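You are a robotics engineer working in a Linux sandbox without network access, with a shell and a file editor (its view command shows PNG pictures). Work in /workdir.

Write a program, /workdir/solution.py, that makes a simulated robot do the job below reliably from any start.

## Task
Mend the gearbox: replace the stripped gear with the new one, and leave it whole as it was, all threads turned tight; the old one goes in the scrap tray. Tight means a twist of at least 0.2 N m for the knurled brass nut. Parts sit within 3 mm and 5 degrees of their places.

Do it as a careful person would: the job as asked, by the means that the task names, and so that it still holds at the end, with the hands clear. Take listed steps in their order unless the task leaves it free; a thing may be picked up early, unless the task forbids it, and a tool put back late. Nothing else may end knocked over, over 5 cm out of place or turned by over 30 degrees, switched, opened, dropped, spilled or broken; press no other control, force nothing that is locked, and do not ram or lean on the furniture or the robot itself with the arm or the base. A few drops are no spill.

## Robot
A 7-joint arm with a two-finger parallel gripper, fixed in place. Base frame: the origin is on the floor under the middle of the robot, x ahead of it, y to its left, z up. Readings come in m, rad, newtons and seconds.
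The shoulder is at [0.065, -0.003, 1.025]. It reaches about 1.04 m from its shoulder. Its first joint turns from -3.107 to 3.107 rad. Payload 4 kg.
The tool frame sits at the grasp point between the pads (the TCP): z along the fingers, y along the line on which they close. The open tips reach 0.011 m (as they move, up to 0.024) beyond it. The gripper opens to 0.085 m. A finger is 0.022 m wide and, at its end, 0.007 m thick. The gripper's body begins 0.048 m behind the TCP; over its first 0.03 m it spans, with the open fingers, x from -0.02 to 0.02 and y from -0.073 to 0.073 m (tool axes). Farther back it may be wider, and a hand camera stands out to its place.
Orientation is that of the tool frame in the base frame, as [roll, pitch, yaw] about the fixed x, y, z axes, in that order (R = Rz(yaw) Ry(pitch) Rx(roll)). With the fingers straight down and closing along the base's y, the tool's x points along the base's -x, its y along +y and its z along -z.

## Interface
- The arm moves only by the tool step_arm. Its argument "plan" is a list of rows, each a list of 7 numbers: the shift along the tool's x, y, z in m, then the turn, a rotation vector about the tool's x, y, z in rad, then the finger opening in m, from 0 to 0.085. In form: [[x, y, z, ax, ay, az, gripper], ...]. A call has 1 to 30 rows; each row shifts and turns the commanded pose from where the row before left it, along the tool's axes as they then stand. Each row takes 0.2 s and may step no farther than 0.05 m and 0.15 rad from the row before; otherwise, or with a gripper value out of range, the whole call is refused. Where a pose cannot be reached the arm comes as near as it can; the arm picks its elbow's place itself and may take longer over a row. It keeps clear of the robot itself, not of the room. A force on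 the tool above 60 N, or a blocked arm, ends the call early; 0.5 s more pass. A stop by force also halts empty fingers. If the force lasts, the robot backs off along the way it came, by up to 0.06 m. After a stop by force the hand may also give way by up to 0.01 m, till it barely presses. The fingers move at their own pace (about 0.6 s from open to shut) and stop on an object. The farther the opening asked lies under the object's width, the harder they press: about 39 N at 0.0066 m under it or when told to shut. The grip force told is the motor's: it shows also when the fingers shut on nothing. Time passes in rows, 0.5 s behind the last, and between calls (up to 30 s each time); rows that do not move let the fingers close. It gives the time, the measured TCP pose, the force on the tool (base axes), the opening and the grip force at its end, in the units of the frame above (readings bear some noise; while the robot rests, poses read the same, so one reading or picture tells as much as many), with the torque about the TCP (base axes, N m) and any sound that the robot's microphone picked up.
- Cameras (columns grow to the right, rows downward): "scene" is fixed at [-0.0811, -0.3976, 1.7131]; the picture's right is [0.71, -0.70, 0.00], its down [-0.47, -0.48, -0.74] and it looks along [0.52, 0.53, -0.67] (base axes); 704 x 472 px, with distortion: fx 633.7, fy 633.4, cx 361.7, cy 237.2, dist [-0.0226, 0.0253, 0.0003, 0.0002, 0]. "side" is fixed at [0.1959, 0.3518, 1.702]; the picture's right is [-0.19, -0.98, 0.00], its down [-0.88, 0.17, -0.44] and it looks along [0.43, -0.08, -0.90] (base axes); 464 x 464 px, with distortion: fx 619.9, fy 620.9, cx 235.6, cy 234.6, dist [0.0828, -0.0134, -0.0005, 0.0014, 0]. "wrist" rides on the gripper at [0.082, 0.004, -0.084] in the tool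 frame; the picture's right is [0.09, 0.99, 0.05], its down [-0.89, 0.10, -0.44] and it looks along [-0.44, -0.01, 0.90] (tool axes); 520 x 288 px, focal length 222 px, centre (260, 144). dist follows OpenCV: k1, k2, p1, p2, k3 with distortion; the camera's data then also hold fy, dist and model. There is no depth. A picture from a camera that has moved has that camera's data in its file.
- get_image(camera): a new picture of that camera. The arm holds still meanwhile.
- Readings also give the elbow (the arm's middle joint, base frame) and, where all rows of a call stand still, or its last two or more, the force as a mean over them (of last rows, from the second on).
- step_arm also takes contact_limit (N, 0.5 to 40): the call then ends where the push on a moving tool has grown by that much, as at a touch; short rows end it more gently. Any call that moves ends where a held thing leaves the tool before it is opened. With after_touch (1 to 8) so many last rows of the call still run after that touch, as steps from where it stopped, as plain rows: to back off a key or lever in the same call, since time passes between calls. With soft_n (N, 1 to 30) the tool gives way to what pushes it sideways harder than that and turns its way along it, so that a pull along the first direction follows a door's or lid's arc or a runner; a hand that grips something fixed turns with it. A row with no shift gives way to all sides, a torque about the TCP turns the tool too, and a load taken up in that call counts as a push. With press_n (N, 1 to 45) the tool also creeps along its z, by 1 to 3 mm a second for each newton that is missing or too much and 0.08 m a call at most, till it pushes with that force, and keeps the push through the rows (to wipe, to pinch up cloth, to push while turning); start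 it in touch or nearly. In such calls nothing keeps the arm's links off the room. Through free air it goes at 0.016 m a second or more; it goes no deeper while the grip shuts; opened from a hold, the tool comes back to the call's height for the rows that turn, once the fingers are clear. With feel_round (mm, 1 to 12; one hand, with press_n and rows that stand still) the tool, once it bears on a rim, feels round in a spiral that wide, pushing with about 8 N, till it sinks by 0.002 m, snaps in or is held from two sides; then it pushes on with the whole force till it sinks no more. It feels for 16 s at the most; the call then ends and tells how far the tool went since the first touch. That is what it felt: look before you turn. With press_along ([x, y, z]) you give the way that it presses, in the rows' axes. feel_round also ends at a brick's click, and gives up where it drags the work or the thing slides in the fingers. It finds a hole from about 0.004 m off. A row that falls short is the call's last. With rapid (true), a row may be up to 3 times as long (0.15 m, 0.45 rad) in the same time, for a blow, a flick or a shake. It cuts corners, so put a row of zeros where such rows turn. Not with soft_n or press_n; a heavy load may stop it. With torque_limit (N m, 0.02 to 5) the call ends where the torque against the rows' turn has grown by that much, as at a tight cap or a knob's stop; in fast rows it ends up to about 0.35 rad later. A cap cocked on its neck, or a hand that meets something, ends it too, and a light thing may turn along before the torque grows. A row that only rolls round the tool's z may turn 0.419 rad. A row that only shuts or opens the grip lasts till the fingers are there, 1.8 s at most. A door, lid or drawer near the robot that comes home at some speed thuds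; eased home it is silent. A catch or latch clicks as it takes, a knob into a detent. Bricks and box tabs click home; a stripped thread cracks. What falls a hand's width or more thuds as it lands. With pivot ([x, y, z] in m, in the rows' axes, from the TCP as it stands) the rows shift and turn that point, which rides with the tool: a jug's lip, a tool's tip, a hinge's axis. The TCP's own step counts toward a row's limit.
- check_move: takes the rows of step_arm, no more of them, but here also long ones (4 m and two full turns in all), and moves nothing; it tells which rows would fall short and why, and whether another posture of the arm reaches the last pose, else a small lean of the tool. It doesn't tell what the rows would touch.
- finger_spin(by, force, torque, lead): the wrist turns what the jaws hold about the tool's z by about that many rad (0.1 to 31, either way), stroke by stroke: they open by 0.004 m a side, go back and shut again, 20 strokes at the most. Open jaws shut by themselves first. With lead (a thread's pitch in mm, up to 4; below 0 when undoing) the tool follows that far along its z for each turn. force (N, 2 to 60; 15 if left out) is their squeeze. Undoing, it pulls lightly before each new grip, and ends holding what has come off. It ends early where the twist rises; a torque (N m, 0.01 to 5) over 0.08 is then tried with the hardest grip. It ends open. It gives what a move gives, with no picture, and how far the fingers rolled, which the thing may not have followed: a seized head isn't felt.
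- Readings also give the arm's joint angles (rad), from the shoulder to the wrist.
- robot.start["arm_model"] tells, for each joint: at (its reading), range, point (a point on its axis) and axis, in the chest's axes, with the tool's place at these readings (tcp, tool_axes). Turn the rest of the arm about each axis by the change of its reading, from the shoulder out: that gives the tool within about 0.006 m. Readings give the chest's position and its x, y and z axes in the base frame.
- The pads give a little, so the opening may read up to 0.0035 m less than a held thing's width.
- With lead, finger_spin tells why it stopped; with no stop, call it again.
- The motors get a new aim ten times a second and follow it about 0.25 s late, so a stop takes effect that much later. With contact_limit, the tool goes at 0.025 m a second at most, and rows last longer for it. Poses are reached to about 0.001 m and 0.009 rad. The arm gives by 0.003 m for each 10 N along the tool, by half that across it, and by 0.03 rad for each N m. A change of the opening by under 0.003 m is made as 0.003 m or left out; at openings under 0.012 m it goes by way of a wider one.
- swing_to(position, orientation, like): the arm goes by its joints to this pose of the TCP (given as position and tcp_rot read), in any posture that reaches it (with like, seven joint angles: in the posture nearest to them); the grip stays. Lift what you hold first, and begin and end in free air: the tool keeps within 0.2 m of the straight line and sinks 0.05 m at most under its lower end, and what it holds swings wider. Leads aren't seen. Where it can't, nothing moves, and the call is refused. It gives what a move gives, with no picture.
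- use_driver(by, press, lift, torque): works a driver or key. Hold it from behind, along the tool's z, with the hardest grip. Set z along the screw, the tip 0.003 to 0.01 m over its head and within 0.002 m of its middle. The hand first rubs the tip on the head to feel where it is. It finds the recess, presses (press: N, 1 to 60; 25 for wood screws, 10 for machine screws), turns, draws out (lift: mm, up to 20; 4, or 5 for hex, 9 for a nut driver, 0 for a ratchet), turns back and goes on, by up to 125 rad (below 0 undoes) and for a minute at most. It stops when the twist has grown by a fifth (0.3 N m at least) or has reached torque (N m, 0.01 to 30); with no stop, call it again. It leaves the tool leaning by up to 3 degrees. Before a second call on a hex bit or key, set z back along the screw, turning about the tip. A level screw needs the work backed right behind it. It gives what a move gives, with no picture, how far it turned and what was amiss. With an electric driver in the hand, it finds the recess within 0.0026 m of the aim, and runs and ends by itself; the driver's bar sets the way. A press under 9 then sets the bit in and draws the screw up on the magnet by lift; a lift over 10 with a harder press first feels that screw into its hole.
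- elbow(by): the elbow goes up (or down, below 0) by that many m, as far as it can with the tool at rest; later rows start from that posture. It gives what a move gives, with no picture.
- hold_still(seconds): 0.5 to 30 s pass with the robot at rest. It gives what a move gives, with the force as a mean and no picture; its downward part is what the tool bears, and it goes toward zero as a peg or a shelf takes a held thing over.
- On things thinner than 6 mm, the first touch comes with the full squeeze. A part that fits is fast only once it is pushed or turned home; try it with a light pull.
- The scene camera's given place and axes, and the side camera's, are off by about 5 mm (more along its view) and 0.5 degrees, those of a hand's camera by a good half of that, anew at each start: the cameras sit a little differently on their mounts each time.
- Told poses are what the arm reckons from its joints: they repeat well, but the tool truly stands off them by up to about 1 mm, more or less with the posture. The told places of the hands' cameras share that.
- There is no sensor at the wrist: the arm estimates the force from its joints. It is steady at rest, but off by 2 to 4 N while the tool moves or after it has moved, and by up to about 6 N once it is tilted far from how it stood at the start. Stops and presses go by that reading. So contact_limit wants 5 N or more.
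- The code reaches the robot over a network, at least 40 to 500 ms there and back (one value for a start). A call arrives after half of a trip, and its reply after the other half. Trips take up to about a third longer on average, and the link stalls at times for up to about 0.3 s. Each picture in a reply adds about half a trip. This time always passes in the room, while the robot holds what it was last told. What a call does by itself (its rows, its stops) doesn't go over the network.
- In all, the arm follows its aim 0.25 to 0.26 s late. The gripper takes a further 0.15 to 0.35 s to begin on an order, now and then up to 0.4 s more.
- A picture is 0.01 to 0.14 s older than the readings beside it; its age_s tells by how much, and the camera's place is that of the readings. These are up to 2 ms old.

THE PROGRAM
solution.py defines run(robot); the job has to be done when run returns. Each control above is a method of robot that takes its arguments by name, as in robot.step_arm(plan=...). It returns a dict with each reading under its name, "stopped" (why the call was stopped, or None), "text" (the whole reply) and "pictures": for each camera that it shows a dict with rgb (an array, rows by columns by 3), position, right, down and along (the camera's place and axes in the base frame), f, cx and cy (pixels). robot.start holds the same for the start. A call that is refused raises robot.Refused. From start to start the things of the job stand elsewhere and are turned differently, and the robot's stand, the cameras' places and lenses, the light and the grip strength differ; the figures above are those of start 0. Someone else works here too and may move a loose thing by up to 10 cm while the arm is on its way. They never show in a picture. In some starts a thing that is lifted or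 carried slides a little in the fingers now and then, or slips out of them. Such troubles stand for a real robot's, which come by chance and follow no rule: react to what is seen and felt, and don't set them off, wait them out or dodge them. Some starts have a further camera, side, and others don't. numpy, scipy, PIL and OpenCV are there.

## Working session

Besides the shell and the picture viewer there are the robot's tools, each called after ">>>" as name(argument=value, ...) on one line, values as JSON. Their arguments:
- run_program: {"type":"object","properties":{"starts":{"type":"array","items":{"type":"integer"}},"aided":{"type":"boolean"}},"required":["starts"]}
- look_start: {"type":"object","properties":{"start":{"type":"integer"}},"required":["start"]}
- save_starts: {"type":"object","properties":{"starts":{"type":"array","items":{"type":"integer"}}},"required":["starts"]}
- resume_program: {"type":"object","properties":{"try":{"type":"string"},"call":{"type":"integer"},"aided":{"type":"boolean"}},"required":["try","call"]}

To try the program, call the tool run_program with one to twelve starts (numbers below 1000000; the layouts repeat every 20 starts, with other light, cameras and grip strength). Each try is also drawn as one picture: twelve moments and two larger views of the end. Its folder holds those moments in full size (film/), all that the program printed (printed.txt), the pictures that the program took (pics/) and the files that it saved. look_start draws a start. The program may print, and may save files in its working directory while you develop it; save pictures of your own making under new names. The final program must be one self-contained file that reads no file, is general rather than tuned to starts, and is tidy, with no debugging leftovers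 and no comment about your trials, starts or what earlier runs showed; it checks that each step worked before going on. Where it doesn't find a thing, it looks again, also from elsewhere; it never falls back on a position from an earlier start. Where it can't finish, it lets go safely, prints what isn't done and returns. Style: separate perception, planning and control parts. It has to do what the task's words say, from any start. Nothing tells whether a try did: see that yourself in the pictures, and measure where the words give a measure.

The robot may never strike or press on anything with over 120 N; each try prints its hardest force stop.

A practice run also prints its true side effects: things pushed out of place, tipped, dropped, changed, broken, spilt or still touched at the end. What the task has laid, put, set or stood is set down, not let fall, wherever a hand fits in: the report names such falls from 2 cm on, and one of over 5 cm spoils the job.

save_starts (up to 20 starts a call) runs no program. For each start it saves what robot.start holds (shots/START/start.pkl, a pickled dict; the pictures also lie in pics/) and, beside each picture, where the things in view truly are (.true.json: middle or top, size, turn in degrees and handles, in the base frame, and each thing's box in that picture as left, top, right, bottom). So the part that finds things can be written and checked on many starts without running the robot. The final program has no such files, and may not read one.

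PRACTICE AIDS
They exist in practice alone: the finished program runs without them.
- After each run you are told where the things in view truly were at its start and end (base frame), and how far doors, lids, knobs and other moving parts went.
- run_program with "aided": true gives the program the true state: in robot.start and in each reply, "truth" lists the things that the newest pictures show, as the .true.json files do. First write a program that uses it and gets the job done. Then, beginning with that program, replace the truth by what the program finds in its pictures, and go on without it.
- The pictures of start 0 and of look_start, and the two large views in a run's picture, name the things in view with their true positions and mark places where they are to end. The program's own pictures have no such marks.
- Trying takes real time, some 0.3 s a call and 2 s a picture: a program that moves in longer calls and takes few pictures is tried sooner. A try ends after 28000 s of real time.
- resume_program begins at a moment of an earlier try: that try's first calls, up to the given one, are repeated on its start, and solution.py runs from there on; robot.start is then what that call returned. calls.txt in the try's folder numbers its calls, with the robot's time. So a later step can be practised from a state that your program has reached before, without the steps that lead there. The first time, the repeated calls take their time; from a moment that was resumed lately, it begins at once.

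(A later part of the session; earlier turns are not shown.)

```bash
cd /workdir && cat dev/src/20_pictures.py dev/src/22_finding.py
```

```text
# ======================================================================================
# Perception: pictures, and fitting shapes to their edges
# ======================================================================================

def disc(radius):
    return cv2.getStructuringElement(cv2.MORPH_ELLIPSE, (2 * radius + 1,) * 2)


def sample(image, pixels, interpolation=cv2.INTER_LINEAR):
    """Image values at an array of (column, row) places."""
    flat = np.clip(pixels, -5, 5000).reshape(-1, 2).astype(np.float32)
    padded = np.pad(flat, ((0, -len(flat) % 1024 or 1024), (0, 0))).reshape(-1, 1024, 2)
    values = cv2.remap(image, padded, None, interpolation, borderMode=cv2.BORDER_REPLICATE)
    values = values.reshape(-1, *image.shape[2:])[:len(flat)]
    return values.reshape(pixels.shape[:-1] + image.shape[2:])


class Picture:
    """A camera frame, with corrections for the camera's mount (in its axes) and colour cast."""

    def __init__(self, data, mount, balance):
        rgb = (np.asarray(data["rgb"])[..., :3] * balance).astype(np.float32)
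        self.rgb = cv2.GaussianBlur(rgb, (0, 0), 0.6)
        axes = np.column_stack([data["right"], data["down"], data["along"]])
        self.told = Frame(np.array(data["position"], float), Rotation.from_matrix(axes).as_matrix())
        self.focal = np.array([data["f"], data.get("fy", data["f"])], float)
        self.centre = np.array([data["cx"], data["cy"]], float) - 0.5
        self.distortion = np.array(data.get("dist", []), float)
        self.usable = np.zeros(self.rgb.shape[:2], np.float32)
        self.usable[2:-2, 2:-2] = 1
        self.remount(mount)

        # Edge direction as a doubled angle, weighted by how plain the edge is.
        across = cv2.Sobel(self.rgb, cv2.CV_32F, 1, 0, scale=1 / 8)
        down = cv2.Sobel(self.rgb, cv2.CV_32F, 0, 1, scale=1 / 8)
        xx, yy, xy = (np.sum(v, axis=2) for v in (across * across, down * down, across * down))
        self.light = cv2.GaussianBlur(self.rgb.mean(axis=2), (0, 0), 2.5)
        self.usual_light = float(np.median(self.light))
        grain = float(np.sqrt(np.percentile(xx + yy, 35)))
        faint = 0.05 * self.light + 1.5 * grain + 0.3
        self.edges = np.dstack([xx - yy, 2 * xy]) / (xx + yy + faint ** 2)[..., None]

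    def remount(self, mount):
        self.eye = self.told.to_world(mount[:3])
        self.axes = self.told.axes @ turn(mount[3:])

    def project(self, points):
        local = (points - self.eye) @ self.axes
        flat = local[..., :2] / np.maximum(local[..., 2:], 1e-3)
        if self.distortion.size >= 5:
            k1, k2, p1, p2, k3 = self.distortion[:5]
            x, y = np.moveaxis(np.clip(flat, -0.9, 0.9), -1, 0)
            r2 = x * x + y * y
            skew = np.stack([2 * p1 * x * y + p2 * (r2 + 2 * x * x),
                             2 * p2 * x * y + p1 * (r2 + 2 * y * y)], axis=-1)
            flat = flat * (1 + r2 * (k1 + r2 * (k2 + r2 * k3)))[..., None] + skew
        return flat * self.focal + self.centre

    def hide(self, points):
        """Leave out the part of the picture that a convex body covers."""
        pixels = np.clip(self.project(points), -3000, 3000).astype(np.int32)
        cv2.fillConvexPoly(self.usable, cv2.convexHull(pixels), 0)

    def shows(self, pixels):
        return sample(self.usable, pixels, cv2.INTER_NEAREST) > 0.5

    def colours(self, points):
        return sample(self.rgb, self.project(points))

    def outline(self, shape, frame):
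        """A shape's visible edges: their points in its frame, pixels and pixel normals."""
        points, tangents = shape.seen_from(frame.to_local(self.eye))
        pixels = self.project(frame.to_world(points))
        along = unit(self.project(frame.to_world(points + 1e-4 * tangents)) - pixels)
        return points, pixels, np.column_stack([along[:, 1], -along[:, 0]])

    def agreement(self, pixels, normals):
        """From -1 to 1: how well the picture's edges run with the given ones."""
        x, y = normals[..., 0], normals[..., 1]
        found = sample(self.edges, pixels)
        return (found[..., 0] * (x * x - y * y) + found[..., 1] * 2 * x * y) * self.shows(pixels)

    def slid(self, pixels, normals, reach):
        """An outline moved as a whole, by up to so many pixels, to where it agrees best."""
        steps = np.arange(-reach, reach + 1)
        tried = pixels + grid(steps, steps).reshape(-1, 1, 2)
        return tried[self.agreement(tried, normals).sum(axis=1).argmax()]

    def nearest_edges(self, pixels, normals, reach):
        """The edge found along each normal within so many pixels, and its weight."""
        offsets = np.arange(-reach - 0.75, reach + 0.8, 0.25)
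        lines = pixels[:, None] + offsets[:, None] * normals[:, None]
        beside = (normals[:, ::-1] * [0.7, -0.7])[:, None]
        profile = sum(sample(self.rgb, lines + k * beside, cv2.INTER_CUBIC) for k in (-1, 0, 1)) / 3
        slope = np.linalg.norm(profile[:, 4:] - profile[:, :-4], axis=2)
        slope = ndimage.gaussian_filter1d(slope, 1.2, axis=1, mode="nearest")
        before, here, after, offsets = slope[:, :-2], slope[:, 1:-1], slope[:, 2:], offsets[3:-3]
        merit = np.sqrt(here) * np.exp(-0.8 * (offsets / reach) ** 2) * (here > np.maximum(before, after))
        best = np.arange(len(pixels)), merit.argmax(axis=1)
        bend = np.maximum(2 * here[best] - before[best] - after[best], 1e-6)
        shift = offsets[best[1]] + 0.125 * np.clip((after[best] - before[best]) / bend, -1, 1)
        found = pixels + shift[:, None] * normals
        return found, np.clip(self.agreement(found, normals), 0, 1) * (merit[best] > 0)


def fit_edges(pictures, arrange, spread, reaches=(3, 2, 2, 1.5), slide=0):
    """Find the numbers at which shapes lie on the pictures' edges.

    arrange(numbers) lists (shape, frame) pairs; spread tells how far from zero each
    number is likely to be. With slide, whole outlines may lie that many pixels off.
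    """
    spread = np.asarray(spread, float)
    free = np.flatnonzero(spread)
    numbers = np.zeros(len(spread))
    for reach in reaches:
        matches, weights = [], []
        for index, (shape, frame) in enumerate(arrange(numbers)):
            for picture in pictures:
                points, pixels, normals = picture.outline(shape, frame)
                pixels = picture.slid(pixels, normals, slide)
                found, weight = picture.nearest_edges(pixels, normals, reach)
                matches.append((picture, index, points, normals, found))
                weights.append(weight)

        def misses(trial):
            frames = [frame for _, frame in arrange(trial)]
            return np.concatenate([
                np.sum((picture.project(frames[index].to_world(points)) - found) * normals, axis=1)
                for picture, index, points, normals, found in matches])

        miss = misses(numbers)
        slopes = np.column_stack([(misses(numbers + 1e-3 * row) - miss) * 1e3
                                  for row in np.diag(spread)[free]])
        step = np.zeros(len(free))
        for _ in range(8):
            weight = np.concatenate(weights) / (1 + ((miss + slopes @ step) / (0.3 * reach)) ** 2)
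            normal = slopes.T @ (slopes * weight[:, None]) + np.eye(len(free))
            step = -np.linalg.solve(normal, slopes.T @ (weight * miss) + numbers[free] / spread[free])
        numbers[free] += step * spread[free]
    return numbers


def edge_score(pictures, shape, frame):
    """From -1 to 1: how much of a shape's outline the pictures bear out."""
    total = count = 0.0
    for picture in pictures:
        _, pixels, normals = picture.outline(shape, frame)
        total += picture.agreement(pixels, normals).sum()
        count += max(picture.shows(pixels).sum(), 0.7 * len(pixels))
    return total / max(count, 1)


# ======================================================================================
# Perception: finding the parts
# ======================================================================================

# Ratings from which a match counts: as a hint, where it was expected, anywhere, beyond doubt.
FAINT, LIKELY, FOUND, CERTAIN = 0.28, 0.42, 0.5, 0.68


def best_first(rated):
    """Tuples that begin with a rating, sorted by it."""
    return sorted(rated, key=lambda entry: -entry[0])


def tint(part, picture, rgb):
    """How much like a part's colour some of a picture's colours are."""
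    red, green, blue = np.moveaxis(rgb, -1, 0)
    warmth = (red - blue) / (red + blue + 10)
    if part.hue is None:
        brightness = np.log((green + 5) / (picture.usual_light + 5))
        return np.clip(0.6 + brightness / 1.5, 0, 1) * np.clip((0.21 - warmth) / 0.1, 0, 1)
    hue = (green - blue) / np.maximum(red - blue, 1)
    alike = np.clip((warmth - 0.08) / 0.2, 0, 1) * np.exp(-((hue - part.hue) / 0.27) ** 2)
    return np.maximum(alike, 0.8 * (red > 243) * (part is NUT))  # brass glints white


def tint_image(part, picture):
    image = tint(part, picture, picture.rgb).astype(np.float32)
    if part.hue is None:  # white in shadow is like the mat in light, but for its sharp borders
        green = picture.rgb[..., 1] + 5
        image *= np.clip(np.log(green / cv2.erode(green, np.ones((15, 15)))) / 0.5 - 0.4, 0, 1)
    return image


def tooth_ripple(picture, place):
    """How the light ripples, once for each tooth, round a gear's rim: as a size up to 1 and a phase."""
    rim, view = circle(0.0227, 8 * TEETH), unit(place.to_local(picture.eye))
    facing = (unit(rim) @ view[:2] > 0.3) | (abs(view[2]) > 0.5)
    pixels = picture.project(place.to_world(raised(rim, 0.003 * np.clip(2 * view[2], -1, 1))))
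    light = np.log(sample(picture.rgb, pixels) + 5)
    ripple = np.tanh((light - ndimage.uniform_filter1d(light, 8, axis=0, mode="wrap")) / 0.03)
    spectrum = np.fft.fft(ripple * (picture.shows(pixels) & facing)[:, None], axis=0) / facing.sum()
    return max(spectrum[TEETH], key=abs) * np.pi / 2


def rating(part, pictures, place):
    """How well a part at that place explains the pictures, by its edges and its colour."""
    face = place.to_world(raised(circle(0.6) * part.half[:2], 0))
    tints = np.concatenate([tint(part, picture, picture.colours(face))
                            [picture.shows(picture.project(face))] for picture in pictures])
    colour = np.clip(tints.mean() / 0.35, 0, 1) if tints.size else 0.8
    score = edge_score(pictures, part.shape, place)
    if part.shape is GEAR_SHAPE:
        ripple = np.mean([abs(tooth_ripple(picture, place)) for picture in pictures])
        score += 0.7 * max(ripple - 0.25, 0)
    return score * colour


def colour_spots(part, pictures, middle, radius, levels, count, possible=lambda point: True):
    """The possible places where a patch of the part's colour and size stands out, best first."""
    length, width, height = part.half
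    cell = max(width / 6, radius / 130)
    steps = np.arange(-radius, radius, cell)
    stretch = np.array([length - width, 0])
    rim = circle(1, 8)
    inside = np.linspace(-1, 1, 5)[:, None] * stretch
    around = rim * (1.5 * width + 0.004) + np.sign(rim.round(6)) * stretch
    tints = [tint_image(part, picture) for picture in pictures]

    def probe(image, offset, yaw):
        cells = np.round(turn(yaw * UP)[:2, :2] @ offset / cell).astype(int)
        return np.roll(image, -cells, axis=(0, 1))

    spots = []
    for level in levels:
        points = grid(middle[0] + steps, middle[1] + steps, [level + height])[:, :, 0]
        pixels = [picture.project(points) for picture in pictures]
        shown = np.array([picture.shows(at) for picture, at in zip(pictures, pixels)])
        views = shown.sum(axis=0)
        seen = sum(shown * [sample(*pair) for pair in zip(tints, pixels)]) / (views + 0.3)
        seen = cv2.GaussianBlur(seen.astype(np.float32), (0, 0), 0.5 * width / cell)
        for yaw in np.arange(0, np.pi, np.pi / 16) if stretch.any() else [0.0]:
            core = np.mean([probe(seen, offset, yaw) for offset in inside], axis=0)
            merit = np.mean([np.sqrt(np.clip(core - probe(seen, offset, yaw), 0, 1))
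                             for offset in around], axis=0)
            merit *= views >= min(2, len(pictures))
            peaks = np.argwhere((merit == cv2.dilate(merit, np.ones((9, 9)))) & (merit > 0.25))
            spots += [(merit[i, j], points[i, j] - height * UP, yaw) for i, j in peaks]
    chosen = []
    for _, point, yaw in best_first(spots):
        if (len(chosen) < count and possible(point)
                and all(apart(point, other.origin) > length for other in chosen)):
            chosen.append(Frame(point, turn(yaw * UP)))
    return chosen


def best_shift(shape, pictures, place, shifts):
    """The agreement and the place, out of many shifted ones, at which an outline agrees best."""
    agreement, count = np.zeros(len(shifts)), 1
    for picture in pictures:
        points, pixels, normals = picture.outline(shape, place)
        moved = picture.project(place.to_world(points) + 1e-3 * np.eye(3)[:, None])
        tried = pixels + np.tensordot(shifts, (moved - pixels) * 1e3, axes=1)
        agreement += picture.agreement(tried, normals).sum(axis=1)
        count += len(pixels)
    return agreement.max() / count, place.shifted(shifts[agreement.argmax()])


def shifts_within(sideways, upward=0.0, count=15):
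    across = np.linspace(-sideways, sideways, count)
    return grid(across, across, np.arange(-upward, upward + 1e-6, 0.003)).reshape(-1, 3)


def refined(part, pictures, place, free=True):
    """A place fitted to the edges; if it is not free, it keeps its height and tilt."""
    spread = [0.004, 0.004, 0.004 * free, 0.15 * free, 0.15 * free, 0.1, 0.04 * (part is TRAY)]

    def arrange(change):
        return [(part.shape, replace(place.nudged(change), scale=place.scale + change[6]))]

    fitted = arrange(fit_edges(pictures, arrange, spread))[0][1]
    if part is NEW_GEAR:  # the gaps between its white teeth are dark
        phase = np.angle(-sum(tooth_ripple(picture, fitted) for picture in pictures))
        fitted = replace(fitted, axes=fitted.axes @ turn(-phase / TEETH * UP))
    return fitted


def lying_on(part, place, level):
    return place.shifted((level - place.to_world(part.shape.corners)[:, 2].min()) * UP)


def ways_to_lie(part, spot, tumbled):
    """Attitudes to try for a part at a spot of its colour."""
    if part is TRAY:
        return [turn(yaw * UP) for yaw in np.arange(0, part.period, 0.06)]
    if part is BRIDGE:
        yaws = np.add.outer([0, np.pi], np.linspace(-0.12, 0.12, 7)).ravel()
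        leans = [(0, 0)] + [(0, np.pi / 2), (0.25, 0), (-0.25, 0), (0.5, 0), (-0.5, 0)] * tumbled
        return [Rotation.from_euler("ZYX", [spot.yaw + yaw, *lean]).as_matrix()
                for yaw, lean in product(yaws, leans)]
    tilted = product(np.radians([35, 62, 90, 118, 145]), np.arange(12) * np.pi / 6)
    return [turn(tilt * heading(side))
            for tilt, side in [(0, 0), (np.pi, 0)] + list(tilted) * tumbled]


def showing(pictures, place):
    return [picture for picture in pictures if picture.shows(picture.project(place.origin))]


def matches(part, pictures, middle, radius, bench, tumbled):
    """Ratings and places, best first, of a part that lies flat on the table, or anyhow if tumbled."""
    scale = bench.gearbox.scale
    rest = lying_on(part, Frame(middle, scale=scale), bench.table).origin[2]
    levels = rest + np.arange(0, 0.075 if tumbled else 0.001, 0.008)
    shifts = shifts_within(min(0.6 * part.half[0], 0.013), 0.009 * tumbled, 21)
    possible = bench.test_of_places(part)
    found = [(0.0, None)]
    for spot in colour_spots(part, pictures, middle, radius, levels, 5 if tumbled else 10, possible):
        views = showing(pictures, spot)
        guesses = [Frame(spot.origin, axes, scale) for axes in ways_to_lie(part, spot, tumbled) if views]
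        if not tumbled:
            guesses = [lying_on(part, guess, bench.table) for guess in guesses]
        tried = best_first(best_shift(part.shape, views, guess, shifts) for guess in guesses)
        for _, guess in tried[:5 if tumbled else 2]:
            if tumbled:
                guess = best_first(best_shift(part.shape, views, guess.spun(angle), shifts)
                                   for angle in np.linspace(-0.006, 0.006, 5) / part.half[0])[0][1]
            place = refined(part, views, guess, free=tumbled)
            found.append((rating(part, views, place) * possible(place.origin), place))
    return best_first(found)


def locate(part, pictures, middle, radius, bench, fallen=False):
    """Where a part lies within a radius, or None."""
    score, place = matches(part, pictures, middle, radius, bench, tumbled=False)[0]
    if part is not TRAY and (fallen or score < CERTAIN):
        other_score, other = matches(part, pictures, middle, radius, bench, tumbled=True)[0]
        if other_score > score + 0.06:
            score, place = other_score, other
    return place if score > FOUND else None


def worth_a_look(part, pictures, middle, radius, bench):
    """The two points, at most, where pictures from afar best suggest that a part lies."""
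    found = [match for tumbled in {False, part is not TRAY}
             for match in matches(part, pictures, middle, radius, bench, tumbled)]
    points = []
    for score, place in best_first(found):
        if score > FAINT and all(apart(place.origin, point) > 0.05 for point in points):
            points.append(place.origin)
    return points[:2]


def on_stud(part, pictures, gearbox):
    """Where a part sits on the stud, at its seat or short of it, or None."""
    seat = seat_of(part, gearbox)
    views = showing(pictures, seat)
    if len(views) < 2:
        return None
    rises = np.arange(0.003, STUD_TIP - part.seat[2] + 0.012, 0.001)[:, None] * UP
    short = refined(part, views, best_shift(part.shape, views, seat, rises)[1])
    home = refined(part, views, seat, free=False)
    place = short if rating(part, views, short) > rating(part, views, home) + 0.07 else home
    centred = apart(place.origin, seat.origin) < 0.004
    enough = LIKELY / 2 if part is NEW_GEAR else LIKELY  # white hardly shows on bright steel
    return place if centred and rating(part, views, place) > enough else None


def tracked(part, picture, place):
    """A place made exact by a close picture, or None if the part has left it."""
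    slack = 0.01 if part is TRAY else 0.0036
    _, guess = best_shift(part.shape, [picture], place, shifts_within(1.5 * slack, count=31))
    seen = refined(part, [picture], guess, free=False)
    still = apart(seen.origin, place.origin) < slack
    return seen if still and rating(part, [picture], seen) > LIKELY else None


def shift_in_hand(part, picture, tool, place):
    """How far a held part seems to lie off its place along the pads, or None if it is not seen."""
    along = tool.axes[:, 0]
    _, guess = best_shift(part.shape, [picture], place, np.arange(-0.008, 0.008, 0.0004)[:, None] * along)

    def arrange(change):
        return [(part.shape, guess.shifted(tool.axes[:, :2] @ change))]

    seen = arrange(fit_edges([picture], arrange, [0.002, 0.0005], (2, 1.5)))[0][1]
    return (seen.origin - place.origin) @ along if edge_score([picture], part.shape, seen) > 0.2 else None


def seat_of(part, gearbox):
    return replace(gearbox, origin=gearbox.to_world(part.seat))


def fit_gearbox(pictures, guess, nut_top=None):
    """The closed gearbox's frame, the wrist camera's mount correction and the fit's rating."""
    pictures = [copy(picture) for picture in pictures]

    def placed(change):
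        for picture in pictures:
            picture.remount(change[:6])
        return Frame(guess.origin + change[6:9], turn((guess.yaw + change[9]) * UP),
                     guess.scale + change[10])

    def in_detail(change):
        gearbox = placed(rough + change)
        nut = seat_of(NUT, gearbox)
        slack = change[11] if nut_top is None else nut_top - nut.to_world([0, 0, NUT.half[2]])[2]
        return [(PLATE, gearbox), (BRIDGE.shape, seat_of(BRIDGE, gearbox)),
                (NUT.shape, nut.shifted(slack * UP))]

    spread = [0.003] * 3 + [0.006] * 3 + [0.01] * 3 + [0.05, 0.03, 0.001]
    rough = fit_edges(pictures, lambda change: [(CLOSED_GEARBOX, placed(change))], spread,
                      reaches=(5, 4, 3), slide=14)
    change = rough + fit_edges(pictures, in_detail, spread, (5, 3, 2, 1.5))
    gearbox = placed(change)
    return gearbox, change[:6], edge_score(pictures, CLOSED_GEARBOX, gearbox)


def colour_balance(pictures, gearbox):
    """Gains that make the gearbox's steel plate grey."""
    plate = gearbox.to_world(grid(np.linspace(-0.06, 0.06, 13), [-0.032, 0.032], [PLATE_LEVEL]))
    colours = np.reshape([picture.colours(plate) for picture in pictures], (-1, 3)) + 1
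    return np.clip(np.median(colours[:, :1] / colours, axis=0), 0.75, 1.4)


def find_gearbox(pictures, middle, radius, levels):
    """The closed gearbox's frame, from wrist pictures taken at several places, or None."""
    fits = [(None, None, FOUND)]
    for spot in colour_spots(BRIDGE, pictures, middle, radius, levels, 4):
        views = showing(pictures, spot)
        tried = [best_shift(BRIDGE.shape, views, Frame(spot.origin, turn(yaw * UP)),
                            shifts_within(0.012, 0.012))
                 for yaw in spot.yaw + np.linspace(-0.12, 0.12, 7)]
        bridge = best_first(tried)[0][1]
        for axes in (bridge.axes, turn(np.pi * UP) @ bridge.axes):
            guess = Frame(bridge.origin - axes @ BRIDGE.seat, axes)
            _, guess = best_shift(CLOSED_GEARBOX, views, guess, shifts_within(0.016, 0.021))
            fits.append(fit_gearbox(views, guess))
    return max(fits, key=lambda fit: fit[2])[0]
```

```bash
cd /workdir && cat dev/src/24_bench.py dev/src/30_planning.py
```

```text
# ======================================================================================
# Perception: the wrist camera, and what is known of the bench
# ======================================================================================

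def pose_in(reply):
    return Frame(np.array(reply["position"], float),
                 Rotation.from_euler("xyz", reply["tcp_rot"]).as_matrix())


class WristCamera:
    """Takes pictures in which the hand is left out."""

    def __init__(self, robot):
        self.robot = robot
        self.mount, self.balance = np.zeros(6), np.ones(3)
        first = Picture(robot.start["pictures"]["wrist"], self.mount, self.balance)
        self.on_tool = first.told.within(pose_in(robot.start))

    def tool_in(self, picture):
        """The tool's pose when a picture was taken."""
        return picture.told.carrying(self.on_tool.inverse)

    def picture(self, opening):
        data = self.robot.get_image(camera="wrist")["pictures"]["wrist"]
        picture = Picture(data, self.mount, self.balance)
        for block in finger_blocks(opening):
            picture.hide(self.tool_in(picture).to_world(block.reshape(-1, 3)))
        return picture


def bare_patches(picture):
    """The wide, smooth areas of a picture: nothing stands between them and the camera."""
    fine, coarse = (cv2.GaussianBlur(picture.rgb, (0, 0), sigma) for sigma in (0.9, 2.0))
    detail = np.linalg.norm(fine - coarse, axis=2)
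    rough = detail > 0.015 * picture.light + 2.5 * np.percentile(detail, 40)
    marks = ndimage.label(rough, np.ones((3, 3)))[0]
    rough &= np.bincount(marks.ravel())[marks] >= 8
    smooth = 1 - cv2.morphologyEx(rough.astype(np.uint8), cv2.MORPH_CLOSE, disc(4))
    return ndimage.binary_propagation(cv2.erode(smooth, disc(11), borderValue=0) > 0, mask=smooth > 0)


class Bench:
    """The gearbox, the places of the loose parts, and the space that other things take up."""
    SPAN, CELL, VOXEL, LAYER, TALLEST = 1.2, 0.002, 0.008, 0.01, 0.29

    def __init__(self, gearbox):
        self.gearbox = gearbox
        self.table = gearbox.to_world([0, 0, TABLE_LEVEL])[2]
        self.places = {part: seat_of(part, gearbox) for part in (NUT, BRIDGE, OLD_GEAR)}
        self.corner = gearbox.origin[:2] - self.SPAN / 2
        self.size = round(self.SPAN / self.CELL)
        steps = np.arange(self.VOXEL / 2, self.SPAN, self.VOXEL)
        self.voxels = grid(self.corner[0] + steps, self.corner[1] + steps,
                           self.table + np.arange(0, self.TALLEST, self.LAYER))
        # How often each voxel was seen against something unknown, something known, or bare ground.
        self.votes = np.zeros((3, *self.voxels.shape[:3]), np.int16)

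    def rise_over_seat(self, part):
        return self.places[part].origin[2] - seat_of(part, self.gearbox).origin[2]

    def entry_height(self, part):
        """How far above its seat a part is when its foot meets the stud's tip."""
        return (STUD_TIP - part.seat[2] - part.shape.corners[:, 2].min()) * self.gearbox.scale

    def may_be_on_stud(self, part):
        return part is not TRAY and part in self.places and not self.is_aside(part)

    def is_on_stud(self, part):
        off = self.places[part].within(seat_of(part, self.gearbox))
        return np.hypot(*off.origin[:2]) < 0.004 and off.tilt < 0.5

    def is_seated(self, part):
        off = self.places[part].within(seat_of(part, self.gearbox))
        square = part is not BRIDGE or max(off.tilt, abs(off.yaw)) < 0.08
        return self.is_on_stud(part) and square and abs(off.origin[2]) < 0.0025

    def is_aside(self, part):
        """Whether a part lies clear of the gearbox's works."""
        x, y, z = self.gearbox.to_local(self.places[part].to_world(part.shape.edges[:, 0])).T
        return not np.any((np.abs(x) < 0.08) & (np.abs(y) < 0.04) & (z > PLATE_LEVEL))

    def is_parked(self, part):
        """Whether a part lies on the bench by itself."""
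        under = self.cells(self.places[part].to_world(part.shape.edges[:, 0]))
        return self.known_heights(part)[under].max() < self.table + 0.001

    def is_in_tray(self, part):
        x, y, z = self.places[TRAY].to_local(self.places[part].origin)
        return max(abs(x), abs(y)) < 0.028 and z < 0.02

    def test_of_places(self, part):
        """A test of whether a part's middle can be at a point.

        It doesn't float, as the parts printed on the leaflet do, nor lie within a thing of its looks.
        """
        ground = cv2.dilate(self.known_heights(part), disc(round(part.half[1] / self.CELL)))
        highest = ground + min(part.half[0], 0.03) + 0.006
        likes = [place.origin for other, place in self.places.items()
                 if other is not part and (other.shape is part.shape or other.hue == part.hue)]
        likes.append(self.gearbox.to_world(PINION))
        return lambda point: (point[2] < highest[self.cells(point)]
                              and np.linalg.norm(likes - point, axis=1).min() > 0.016)

    def update(self, part, place, pictures):
        """Take in a part's new place, and whatever else the same pictures show to have changed."""
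        self.places[part] = place
        if part is not TRAY and self.is_seated(part):
            self.places[part] = seat_of(part, self.gearbox)
        for other, known in self.places.items():
            views = showing(pictures, known)
            if (other is not part and len(views) > 1 and self.is_aside(other)
                    and rating(other, views, refined(other, views, known)) < LIKELY):
                score, moved = matches(other, views, known.origin, 0.18, self, tumbled=False)[0]
                self.places[other] = moved if score > CERTAIN else known
        for picture in pictures:
            self.note(picture)

    def solids(self, without=None):
        """The corners of each convex piece of the known things."""
        bodies = [(part.shape, place) for part, place in self.places.items() if part is not without]
        return [place.to_world(hull) for shape, place in bodies + [(HOUSING, self.gearbox)]
                for hull in shape.hulls]

    def note(self, picture):
        known = np.zeros(picture.usable.shape, np.uint8)
        for corners in self.solids():
            pixels = picture.project(corners)
            if np.abs(pixels).max() < 2000:
                cv2.fillConvexPoly(known, cv2.convexHull(pixels.astype(np.int32)), 1)
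        kinds = np.where(cv2.dilate(known, disc(8)), 2, 1 + 2 * bare_patches(picture))
        behind = sample((kinds * picture.usable).astype(np.uint8), picture.project(self.voxels),
                        cv2.INTER_NEAREST)
        self.votes += [behind == kind for kind in (1, 2, 3)]

    def note_obstacle(self, part, place):
        """Remember that a part met something on its way down to the bench."""
        x, y, z = np.moveaxis(place.to_local(self.voxels), -1, 0)
        self.votes[0][(np.abs(x) < part.half[0]) & (np.abs(y) < 0.02) & (z < 0)] = 1000

    def cells(self, points):
        """The indices of the maps' cells under some points."""
        found = np.clip((points[..., :2] - self.corner) // self.CELL, 0, self.size - 1).astype(int)
        return found[..., 0], found[..., 1]

    def _as_cells(self, columns):
        return cv2.resize(columns.astype(np.float32), (self.size,) * 2, interpolation=cv2.INTER_NEAREST)

    def known_heights(self, without):
        heights = np.full((self.size,) * 2, self.table, np.float32)
        for corners in sorted(self.solids(without), key=lambda solid: solid[:, 2].max()):
            outline = cv2.convexHull(np.column_stack(self.cells(corners)[::-1]).astype(np.int32))
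            cv2.fillConvexPoly(heights, outline, float(corners[:, 2].max()))
        return heights

    def other_heights(self):
        """How high the space reaches that the pictures have not shown to be empty."""
        views = self.votes.sum(axis=0)
        taken = np.where(views == 0, 0.15, np.where(self.votes[0] > 0.75 * views, 1.0, -2.5))
        columns = np.pad(taken, ((0, 0), (0, 0), (1, 0))).cumsum(axis=2).argmax(axis=2)
        return self._as_cells(self.table + self.LAYER * ndimage.median_filter(columns, 3))

    def bare_mat(self):
        """The cells of the one stretch of bare mat on which the gearbox stands."""
        unknown, _, bare = self.votes[..., 0]
        patches = ndimage.label(ndimage.binary_opening(bare > unknown))[0]
        near = np.linalg.norm(self.voxels[:, :, 0] - self.gearbox.origin, axis=2) < 0.17
        return self._as_cells(patches == 1 + np.bincount(patches[near], minlength=2)[1:].argmax()) > 0


# ======================================================================================
# Planning: what the arm reaches, and where the hand fits
# ======================================================================================

def filled(block, counts):
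    """Points spread through a block of 2 x 2 x 2 corners."""
    shares = [np.linspace([1, 0], [0, 1], count) for count in counts]
    return np.einsum("ai,bj,ck,ijkx->abcx", *shares, block).reshape(-1, 3)


@lru_cache(maxsize=64)
def finger_points(opening):
    return np.vstack([filled(block, (3, 4, 5)) for block in finger_blocks(opening)])


def wrist_points(camera):
    """Points on the wrist and on all that stands out from it, in the tool's frame."""
    wrist = [raised(circle(0.046, 16), z) for z in np.arange(-0.36, -0.07, 0.02)]
    sides = np.linspace(-0.022, 0.022, 4)
    fittings = [camera.to_world(grid(sides, sides, [-0.03, 0.004])),
                grid([0.07, 0.095], 2 * sides, [-0.19, -0.15]), grid([-0.068], sides, [-0.15, -0.11])]
    return np.vstack(wrist + [points.reshape(-1, 3) for points in fittings])


class Linkage:
    """The arm's kinematics, and the bounds within which the hand stays."""
    HAND_LENGTH, ARM_LENGTH = 0.31, 0.722  # from the wrist to the TCP, and to the shoulder at most
    MOST_ROLL, LEAST_BEND = 2.7, 0.3  # of the wrist, which would flip over if it came straight

    def __init__(self, start, camera):
        model = start["arm_model"]
        chest = Frame(np.array(start["chest position"], float), np.array(start["chest axes"]).T)
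        self.rest, self.limits = np.array(model["at"]), np.array(model["range"]) + [0.05, -0.05]
        self.limits[5, 0] = self.LEAST_BEND
        self.points, self.axes = chest.to_world(model["point"]), model["axis"] @ chest.axes.T
        self.tool = pose_in(start)
        self.shoulder = at_height(self.points[0], self.points[1, 2])
        self.wrist = wrist_points(camera)
        self.gearbox = None  # once it is found, it tells where the wall is

    def hand(self, opening):
        return np.vstack([finger_points(opening), self.wrist])

    def azimuth(self, point):
        return bearing(point - self.shoulder)

    def yaw_and_lean(self, pose):
        """A pose's attitude, with the yaw counted as the wrist would roll to it."""
        lean = arc(-UP, pose.axes[:, 2])
        unrolled = self.azimuth(pose.origin) - np.pi
        return unrolled + wrap(bearing(turn(-lean) @ -pose.axes[:, 0]) - unrolled), lean

    def between(self, start, end, step, roll):
        """Poses along the straight way to an end, at most a step and a roll apart."""
        (yaw0, lean0), (yaw1, lean1) = self.yaw_and_lean(start), self.yaw_and_lean(end)
        count = 1 + int(max(np.linalg.norm(end.origin - start.origin) / step,
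                            (abs(yaw1 - yaw0) + np.linalg.norm(lean1 - lean0)) / roll))
        way = np.linspace([*start.origin, yaw0, *lean0], [*end.origin, yaw1, *lean1], count + 1)
        return [Frame(row[:3], attitude(row[3], row[4:])) for row in way[1:]]

    def overstep(self, pose):
        """By how much the hand would come too near to the wall."""
        if self.gearbox is None:
            return 0.0
        points = self.gearbox.to_local(pose.to_world(self.hand(0.04)))
        return max(WALL_SIDE_LIMIT - points[:, 0].min() * self.gearbox.scale, 0.0)

    def pulled_in(self, pose):
        """A pose, drawn back from the wall, and towards the robot if the arm is too short for it."""
        if self.gearbox is not None:
            pose = pose.shifted(self.overstep(pose) * self.gearbox.axes[:, 0])
        wrist = pose.to_world([0, 0, -self.HAND_LENGTH]) - self.shoulder
        excess = np.hypot(*wrist[:2]) - np.sqrt(max(self.ARM_LENGTH ** 2 - wrist[2] ** 2, 0.01))
        return pose.shifted(-max(excess, 0) * unit(at_height(wrist, 0)))

    def _forward(self, joints):
        link, points, axes = Frame(np.zeros(3)), [], []
        for point, axis, angle in zip(self.points, self.axes, joints - self.rest):
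            points.append(link.to_world(point))
            axes.append(link.axes @ axis)
            link = link.carrying(Frame(point - turn(axis * angle) @ point, turn(axis * angle)))
        tool = link.carrying(self.tool)
        return tool, np.hstack([np.cross(axes, tool.origin - points), axes]).T

    def posture(self, pose):
        """Joint angles that reach a pose with the elbow up, or None."""
        azimuth = self.azimuth(pose.origin)
        roll = np.pi - azimuth + self.yaw_and_lean(pose)[0]
        joints = np.array([azimuth, 0.8, 0.0, 1.2, 0.0, 1.15, roll])
        for _ in range(60):
            tool, slopes = self._forward(joints)
            miss = np.concatenate([pose.origin - tool.origin, turn_between(tool.axes, pose.axes)])
            if np.abs(miss).max() < 5e-4:
                inside = np.all((joints > self.limits[:, 0]) & (joints < self.limits[:, 1]))
                return joints if inside and abs(roll) < self.MOST_ROLL else None
            slopes[:, 2] = 0
            joints = joints + np.clip(np.linalg.solve(slopes.T @ slopes + 1e-4 * np.eye(7),
                                                      slopes.T @ miss), -0.3, 0.3)
        return None


class Room:
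    """Height maps of the bench with one part taken out, each grown sideways by a margin."""
    KNOWN_MARGINS, OTHER_MARGINS = (0.002, 0.005, 0.010), (0.004, 0.016)

    def __init__(self, bench, without=None):
        self.cells = bench.cells
        self.known = self._grown(bench.known_heights(without), self.KNOWN_MARGINS)
        self.other = self._grown(bench.other_heights(), self.OTHER_MARGINS)

    @staticmethod
    def _grown(heights, margins):
        return [cv2.dilate(heights, disc(round(margin / Bench.CELL))) for margin in margins]

    def depth(self, points, heights):
        """How far points would have to rise to get out of a map."""
        return float((heights[self.cells(points)] - points[:, 2]).max())

    def crowding(self, points):
        """A cost that grows with the number of points close to anything."""
        cells = self.cells(points)
        counts = [np.sum(heights[cells] > points[:, 2]) for heights in self.known[1:] + self.other]
        return float(np.sqrt(counts) @ [0.4, 0.1, 0.4, 0.1])


@dataclass(frozen=True)
class Grasp:
    """A part between the pads."""
    part: Part
    place: Frame  # in the tool's frame
    width: float

    @property
    def loose(self):
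        return min(self.width + 0.014, WIDE_OPEN)

    @property
    def tight(self):
        return max(self.width - 0.009, 0.0)

    @property
    def slant(self):
        """The angle between the part's axis and the fingers."""
        return np.pi - self.place.tilt

    @property
    def least_tilt(self):
        """How near to upright the hand can set the part down, leaning as far as it may."""
        x, y, _ = self.place.axes[:, 2]
        most = MOST_SIDE_LEAN if abs(y) > abs(x) else MOST_BACK_LEAN if x > 0 else MOST_CAMERA_LEAN
        return max(self.slant - most - 0.01, 0.0)

    @property
    def points(self):
        return self.place.to_world(np.vstack([self.part.shape.edges[:, 0], self.part.shape.corners]))

    def pose_for(self, place):
        """The tool's pose at which the part is at a place."""
        return place.carrying(self.place.inverse)

    def touching_down(self, axes):
        """The tool's pose that has the part so turned over the origin, with nothing below z = 0."""
        pose = self.pose_for(Frame(np.zeros(3), axes))
        lowest = pose.to_world(np.vstack([self.points, finger_points(self.width)]))[:, 2].min()
        return pose.shifted(-lowest * UP)


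# The tool may lean far with the camera up, but little towards the camera or a finger.
MOST_BACK_LEAN, MOST_CAMERA_LEAN, MOST_SIDE_LEAN = np.radians([60, 30, 36])
FINGER_GAP = 0.0015  # between the fingertips and whatever is under them


class Planner:
    """Chooses the tool's poses for looking, grasping, setting down and travelling."""

    def __init__(self, linkage, camera):
        self.linkage, self.camera = linkage, camera
        self.doubted = []  # poses at which the fingers got no hold

    def viewpoint(self, target, height, yaw, right=0.0, down=-0.15):
        """The pose at a height from which a target shows at given slopes from the camera's axis.

        The camera is turned away from the wall if there is no room for it at the given yaw.
        """
        for axes in (attitude(yaw), attitude(yaw - np.pi / 2)):
            camera = Frame(np.zeros(3), axes).carrying(self.camera)
            ray = camera.axes @ [right, down, 1]
            eye = target - ray * (target[2] - height - camera.origin[2]) / ray[2]
            pose = Frame(eye - camera.origin, axes)
            if self.linkage.overstep(pose) < 0.015:
                break
        return self.linkage.pulled_in(pose)

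    def clear_height(self, room, poses, opening, grasp=None):
        """The lowest height of the TCP at which the hand and its load clear everything."""
        points = self.linkage.hand(opening)
        if grasp is not None:
            points = np.vstack([points, grasp.points])
        return max(pose.origin[2] + gap + room.depth(pose.to_world(points), heights)
                   for pose in poses
                   for heights, gap in ((room.known[-1], 0.010), (room.other[-1], 0.015)))

    def _cheapest(self, room, options, handy_yaw):
        """Of (cost, pose, grasp) options, the pose and grasp that suit best, or None for both."""
        options = [(cost + self._effort(pose, handy_yaw), pose, grasp) for cost, pose, grasp in options]
        best_cost, best = np.inf, (None, None)
        for cost, pose, grasp in sorted(options, key=lambda option: option[0]):
            if cost >= best_cost:
                break
            above = pose.shifted(0.04 * UP)
            if apart(self.linkage.pulled_in(above).origin, above.origin) > 0:
                continue
            points = pose.to_world(self.linkage.hand(grasp.loose))
            cost += room.crowding(points)
            if (cost < best_cost and room.depth(points, room.known[0]) < 0.001
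                    and self.linkage.posture(pose) is not None):
                best_cost, best = cost, (pose, grasp)
        return best

    def _effort(self, pose, handy_yaw):
        """A cost for leaning the hand, for rolling it away from a yaw, and for repeating a failure."""
        yaw, lean = self.linkage.yaw_and_lean(pose)
        repeats = sum(apart(pose.origin, other.origin) < 0.01 and np.abs(pose.axes - other.axes).max() < 0.4
                      for other in self.doubted)
        return 0.25 * abs(yaw - handy_yaw) + np.linalg.norm(lean) + 0.5 * repeats

    def work_yaw(self, gearbox):
        """The tool's yaw along the gearbox, taken from the end that rolls the wrist least."""
        sideways = self.linkage.azimuth(gearbox.origin) - 2.0
        return sideways + wrap(gearbox.yaw - sideways, np.pi)

    def _grasp_attitudes(self, place, hold, bench):
        if hold.closing is None:
            axis = place.axes[:, 2]
            level = np.cross(UP, axis) if abs(axis[2]) < 0.97 else bench.gearbox.axes[:, 1]
            first = unit(level - axis * (level @ axis))
            closings = [turn(angle * axis) @ first for angle in np.arange(24) * np.pi / 12]
        else:
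            closings = [place.axes[:, hold.closing], -place.axes[:, hold.closing]]
        for closing in closings:
            if abs(closing[2]) <= np.sin(MOST_SIDE_LEAN):
                down = unit(closing * closing[2] - UP)
                for pitch in np.radians([-30, -20, -10, 0, 10, 20, 30, 45, 60]):
                    yield turn(pitch * closing) @ np.column_stack([np.cross(closing, down), closing, down])

    def grasp(self, bench, room, part):
        """The pose and grasp with which to take a part from where it lies."""
        place, options = bench.places[part], []
        for hold in part.holds:
            width = hold.width * place.scale
            tip, fingers = tip_reach(width), finger_points(width)
            across = np.eye(3)[1 if hold.closing == 2 else 2]
            touch = place.to_world(hold.height * UP + np.linspace(-0.0045, 0.0045, 19)[:, None] * across)
            for axes in self._grasp_attitudes(place, hold, bench):
                # A leaning pad takes the part with its lower corner.
                downhill = np.clip(-1.5 * axes[2, 0], -1, 1)
                on_pad = [0.007 * downhill, 0, tip - 0.007 + 0.0025 * abs(downhill)]
                pose = Frame(touch.mean(axis=0) - axes @ on_pad, axes)
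                points = pose.to_world(fingers)
                into_part = (hold.floor - place.to_local(points)[:, 2].min()) * place.scale
                if into_part > 0 and place.tilt > 1:
                    continue
                pose = pose.shifted(max(0, FINGER_GAP + max(into_part, room.depth(points, room.known[0]))) * UP)
                x, _, z = pose.to_local(touch).T
                overlap = np.mean((np.abs(x) < PAD_HALF_WIDTH) & (z < tip))
                if overlap > 0.35:
                    grasp = Grasp(part, place.within(pose), width)
                    cost = 2 * (1 - overlap) + 10 * width + grasp.slant + 8 * grasp.least_tilt
                    options.append((cost, pose, grasp))
        return self._cheapest(room, options, self.work_yaw(bench.gearbox))

    def _uprights(self, bench, grasp):
        """A held part's attitudes that are as upright as its grasp allows, all the way round."""
        for yaw in bench.gearbox.yaw + np.arange(12) * np.pi / 6:
            hanging = attitude(yaw) @ grasp.place.axes
            righting = unit(arc(hanging[:, 2], UP)) * (grasp.slant - grasp.least_tilt)
            yield turn(righting) @ hanging

    def parking(self, bench, room, grasp, handy_yaw):
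        """The pose that lays a held part on bare mat near the gearbox, or None."""
        free = bench.bare_mat() & (room.known[0] < bench.table + 0.001)
        leeway = ndimage.distance_transform_edt(free) * bench.CELL
        steps = np.arange(-0.26, 0.26, 0.02)
        offsets = grid(steps, steps, [0]).reshape(-1, 3)
        spots = offsets @ bench.gearbox.axes.T + at_height(bench.gearbox.origin, bench.table)
        out = np.linalg.norm((spots - self.linkage.shoulder)[:, :2], axis=1)
        awkwardness = (3 * np.linalg.norm(offsets, axis=1) + 10 * np.maximum(out - 0.6, 0)
                       + 15 * np.maximum(WALL_SIDE_LIMIT + 0.19 - offsets[:, 0], 0))
        options = []
        for axes in self._uprights(bench, grasp):
            outline = spots[:, None] + grasp.part.shape.edges[::3, 0] @ axes.T
            margin = leeway[bench.cells(outline)].min(axis=1)
            costs = awkwardness + 20 * np.maximum(0.07 - margin, 0)
            pose = grasp.touching_down(axes)
            options += [(costs[k], pose.shifted(spots[k]), grasp)
                        for k in np.argsort(costs + 100 * (margin < 0.012))[:40] if margin[k] >= 0.012]
        return self._cheapest(room, options, handy_yaw)[0]

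    def scrapping(self, bench, room, grasp, handy_yaw):
        """The pose that lays a held gear in the tray, aslant if the tray is far out, or None."""
        floor = bench.places[TRAY].to_world([0, 0, TRAY_FLOOR])
        outward = heading(self.linkage.azimuth(floor))
        options = []
        for yaw, lean in product(np.arange(12) * np.pi / 6, (0, 0.1, 0.2, 0.3, 0.42)):
            axes = attitude(bench.gearbox.yaw + yaw, lean * np.cross(outward, UP))
            pose = grasp.touching_down(axes @ grasp.place.axes)
            options += [(2 * lean + 20 * inward, pose.shifted(floor - inward * outward), grasp)
                        for inward in (0, 0.01)]
        return self._cheapest(room, options, handy_yaw)[0]

    def seating(self, bench, room, grasp):
        """The pose at which a held part is at its seat, or None."""
        seat = seat_of(grasp.part, bench.gearbox)
        options = [(0, grasp.pose_for(seat.spun(yaw)), grasp)
                   for yaw in np.arange(0, 2 * np.pi - 0.01, grasp.part.period or np.pi / 12)]
        return self._cheapest(room, options, self.work_yaw(bench.gearbox))[0]
```

```bash
cd /workdir && cat dev/src/40_control.py
```

```text
# ======================================================================================
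# Control: moving the arm and the fingers
# ======================================================================================

HOVER = 0.025
TOUCH = 6  # N
TIGHTENING_TWIST = 0.35  # N m, well over the 0.2 that is asked for, as the reading is coarse
THREAD_PITCH = 1.0  # mm


class Mishap(Exception):
    """Something went wrong that another attempt may put right."""


class Unfinished(Exception):
    """A step can't be brought to its end."""


class Arm:
    """Keeps the commanded pose, the measured one and what the fingers hold."""

    def __init__(self, robot, linkage):
        self.robot, self.linkage = robot, linkage
        self.opening = WIDE_OPEN
        self.grasp = None
        self._read(robot.start)
        self.aim = self.pose

    def _read(self, reply):
        self.pose, self.width = pose_in(reply), reply["gripper_width"]
        self.joints = np.array(reply["joint angles"])
        self.stop = reply["stopped"] or ("out of reach" if "out of reach" in reply["text"] else "")

    def _call(self, control, **arguments):
        try:
            self._read(control(**arguments))
        except self.robot.Refused as refusal:
            raise Mishap(f"a move was refused: {refusal}") from refusal
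        self.aim = self.pose

    @property
    def yaw(self):
        return self.linkage.yaw_and_lean(self.aim)[0]

    @property
    def holding(self):
        return (self.grasp is not None and "left the tool" not in self.stop
                and -0.006 < self.width - self.grasp.width < 0.004)

    def _check_grasp(self):
        if self.grasp is not None and not self.holding:
            raise Mishap(f"the {self.grasp.part.name} is not between the pads")

    def _rows(self, way):
        """Rows along some poses, rounded as the robot takes them, and the pose where they end."""
        rows, pose = [], self.aim
        for waypoint in way:
            step = waypoint.within(pose)
            shift, rotation = step.origin.round(4), turn_between(np.eye(3), step.axes).round(3)
            rows.append([*shift.tolist(), *rotation.tolist(), round(float(self.opening), 4)])
            pose = pose.carrying(Frame(shift, turn(rotation)))
        return rows, pose

    def move(self, goal, step=0.035, **options):
        """Go straight to a pose. Returns False if a touch ended the move before that."""
        way = self.aim.way_to(goal, step, angle=0.14)
        line = unit(goal.origin - self.aim.origin)
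        for first in range(0, len(way), 30):
            rows, end = self._rows(way[first:first + 30])
            self._call(self.robot.step_arm, plan=rows, **options)
            if not self.stop:
                self.aim = end
                if "press_n" not in options and np.linalg.norm(self.pose.origin - end.origin) > 0.008:
                    self.stop = "the hand is held back"
            elif "row's line" in self.stop:
                self.aim = goal.shifted(line * (line @ (self.pose.origin - goal.origin)))
            self._check_grasp()
            if self.stop and "contact_limit" not in options:
                raise Mishap(f"a move was cut short: {self.stop}")
            if self.stop:
                return False
        return True

    def feel_to(self, goal, force=TOUCH):
        return self.move(goal, step=0.003, contact_limit=force)

    def swing(self, goal):
        """Go to a pose by the joints, into the posture with the elbow up; failing that, by rows."""
        posture = self.linkage.posture(goal)
        with suppress(Mishap):
            if posture is not None:
                self._call(self.robot.swing_to, position=goal.origin.tolist(), like=posture.tolist(),
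                           orientation=Rotation.from_matrix(goal.axes).as_euler("xyz").tolist())
                self.aim = self.pose if self.stop else goal
        self._check_grasp()
        if self.stop:
            raise Mishap(f"a swing was cut short: {self.stop}")
        if self.aim is not goal:
            self.move(goal)

    def cross(self, goal):
        """Go straight to a pose through free air, in stages that each end with the elbow up."""
        for stage in map(self.linkage.pulled_in, self.linkage.between(self.aim, goal, 1.0, roll=0.9)):
            self.move(stage)
            self.swing(stage)

    def set_fingers(self, opening):
        self.opening = opening
        self.move(self.aim)

    def close_on(self, grasp):
        self.grasp = grasp
        self.set_fingers(grasp.tight)

    def let_go(self):
        grasp, self.grasp = self.grasp, None
        self.set_fingers(grasp.loose)

    def feel_round(self):
        """Press the held part down and search sideways until it sinks."""
        self._call(self.robot.step_arm, plan=self._rows([self.aim] * 10)[0], press_n=8, feel_round=3)
        self._check_grasp()

    def press_and_turn(self, angle, force):
        self.move(self.aim.spun(angle), press_n=force)
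        self.aim = replace(self.aim, origin=at_height(self.aim.origin, self.pose.origin[2]))

    def start_thread(self):
        """Turn the held nut under a light push. Returns whether it then resists a light pull."""
        self.press_and_turn(-1.3, force=5)
        start = self.aim
        self.move(start.shifted(0.007 * UP), step=0.001, contact_limit=15)
        caught = self.pose.origin[2] < start.origin[2] + 0.0012
        self.move(start.shifted(0.001 * UP), step=0.002)
        return caught

    def _spin(self, **arguments):
        """Spin a nut until something ends that. Returns what it was."""
        for _ in range(6):
            self._call(self.robot.finger_spin, **arguments)
            if self.stop:
                break
        return self.stop

    def _unwind(self, lift):
        """After a spin, lift the hand, roll it back from the end of its range and raise the elbow."""
        self.feel_to(self.aim.shifted(lift * UP), force=25)
        self.move(self.pose.spun(np.clip(self.joints[6], -0.7, 0.7) - self.joints[6]))
        self._call(self.robot.elbow, by=0.2)

    def unscrew(self, grasp):
        """Spin a nut off its thread, and keep hold of it."""
        came_off = "come off" in self._spin(by=-31.0, force=40, lead=-THREAD_PITCH)
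        self.opening = grasp.tight if came_off else grasp.loose
        self._unwind(lift=0.01)
        if not came_off:
            raise Mishap("the nut did not come off in the fingers")
        self.close_on(grasp)

    def tighten(self):
        """Spin the held nut down, and let go of it. Returns whether the full twist was reached."""
        self.opening, self.grasp = self.grasp.loose, None
        ending = self._spin(by=31.0, force=20, lead=THREAD_PITCH, torque=TIGHTENING_TWIST)
        self._unwind(lift=HOVER)
        return "rose to the torque" in ending
```

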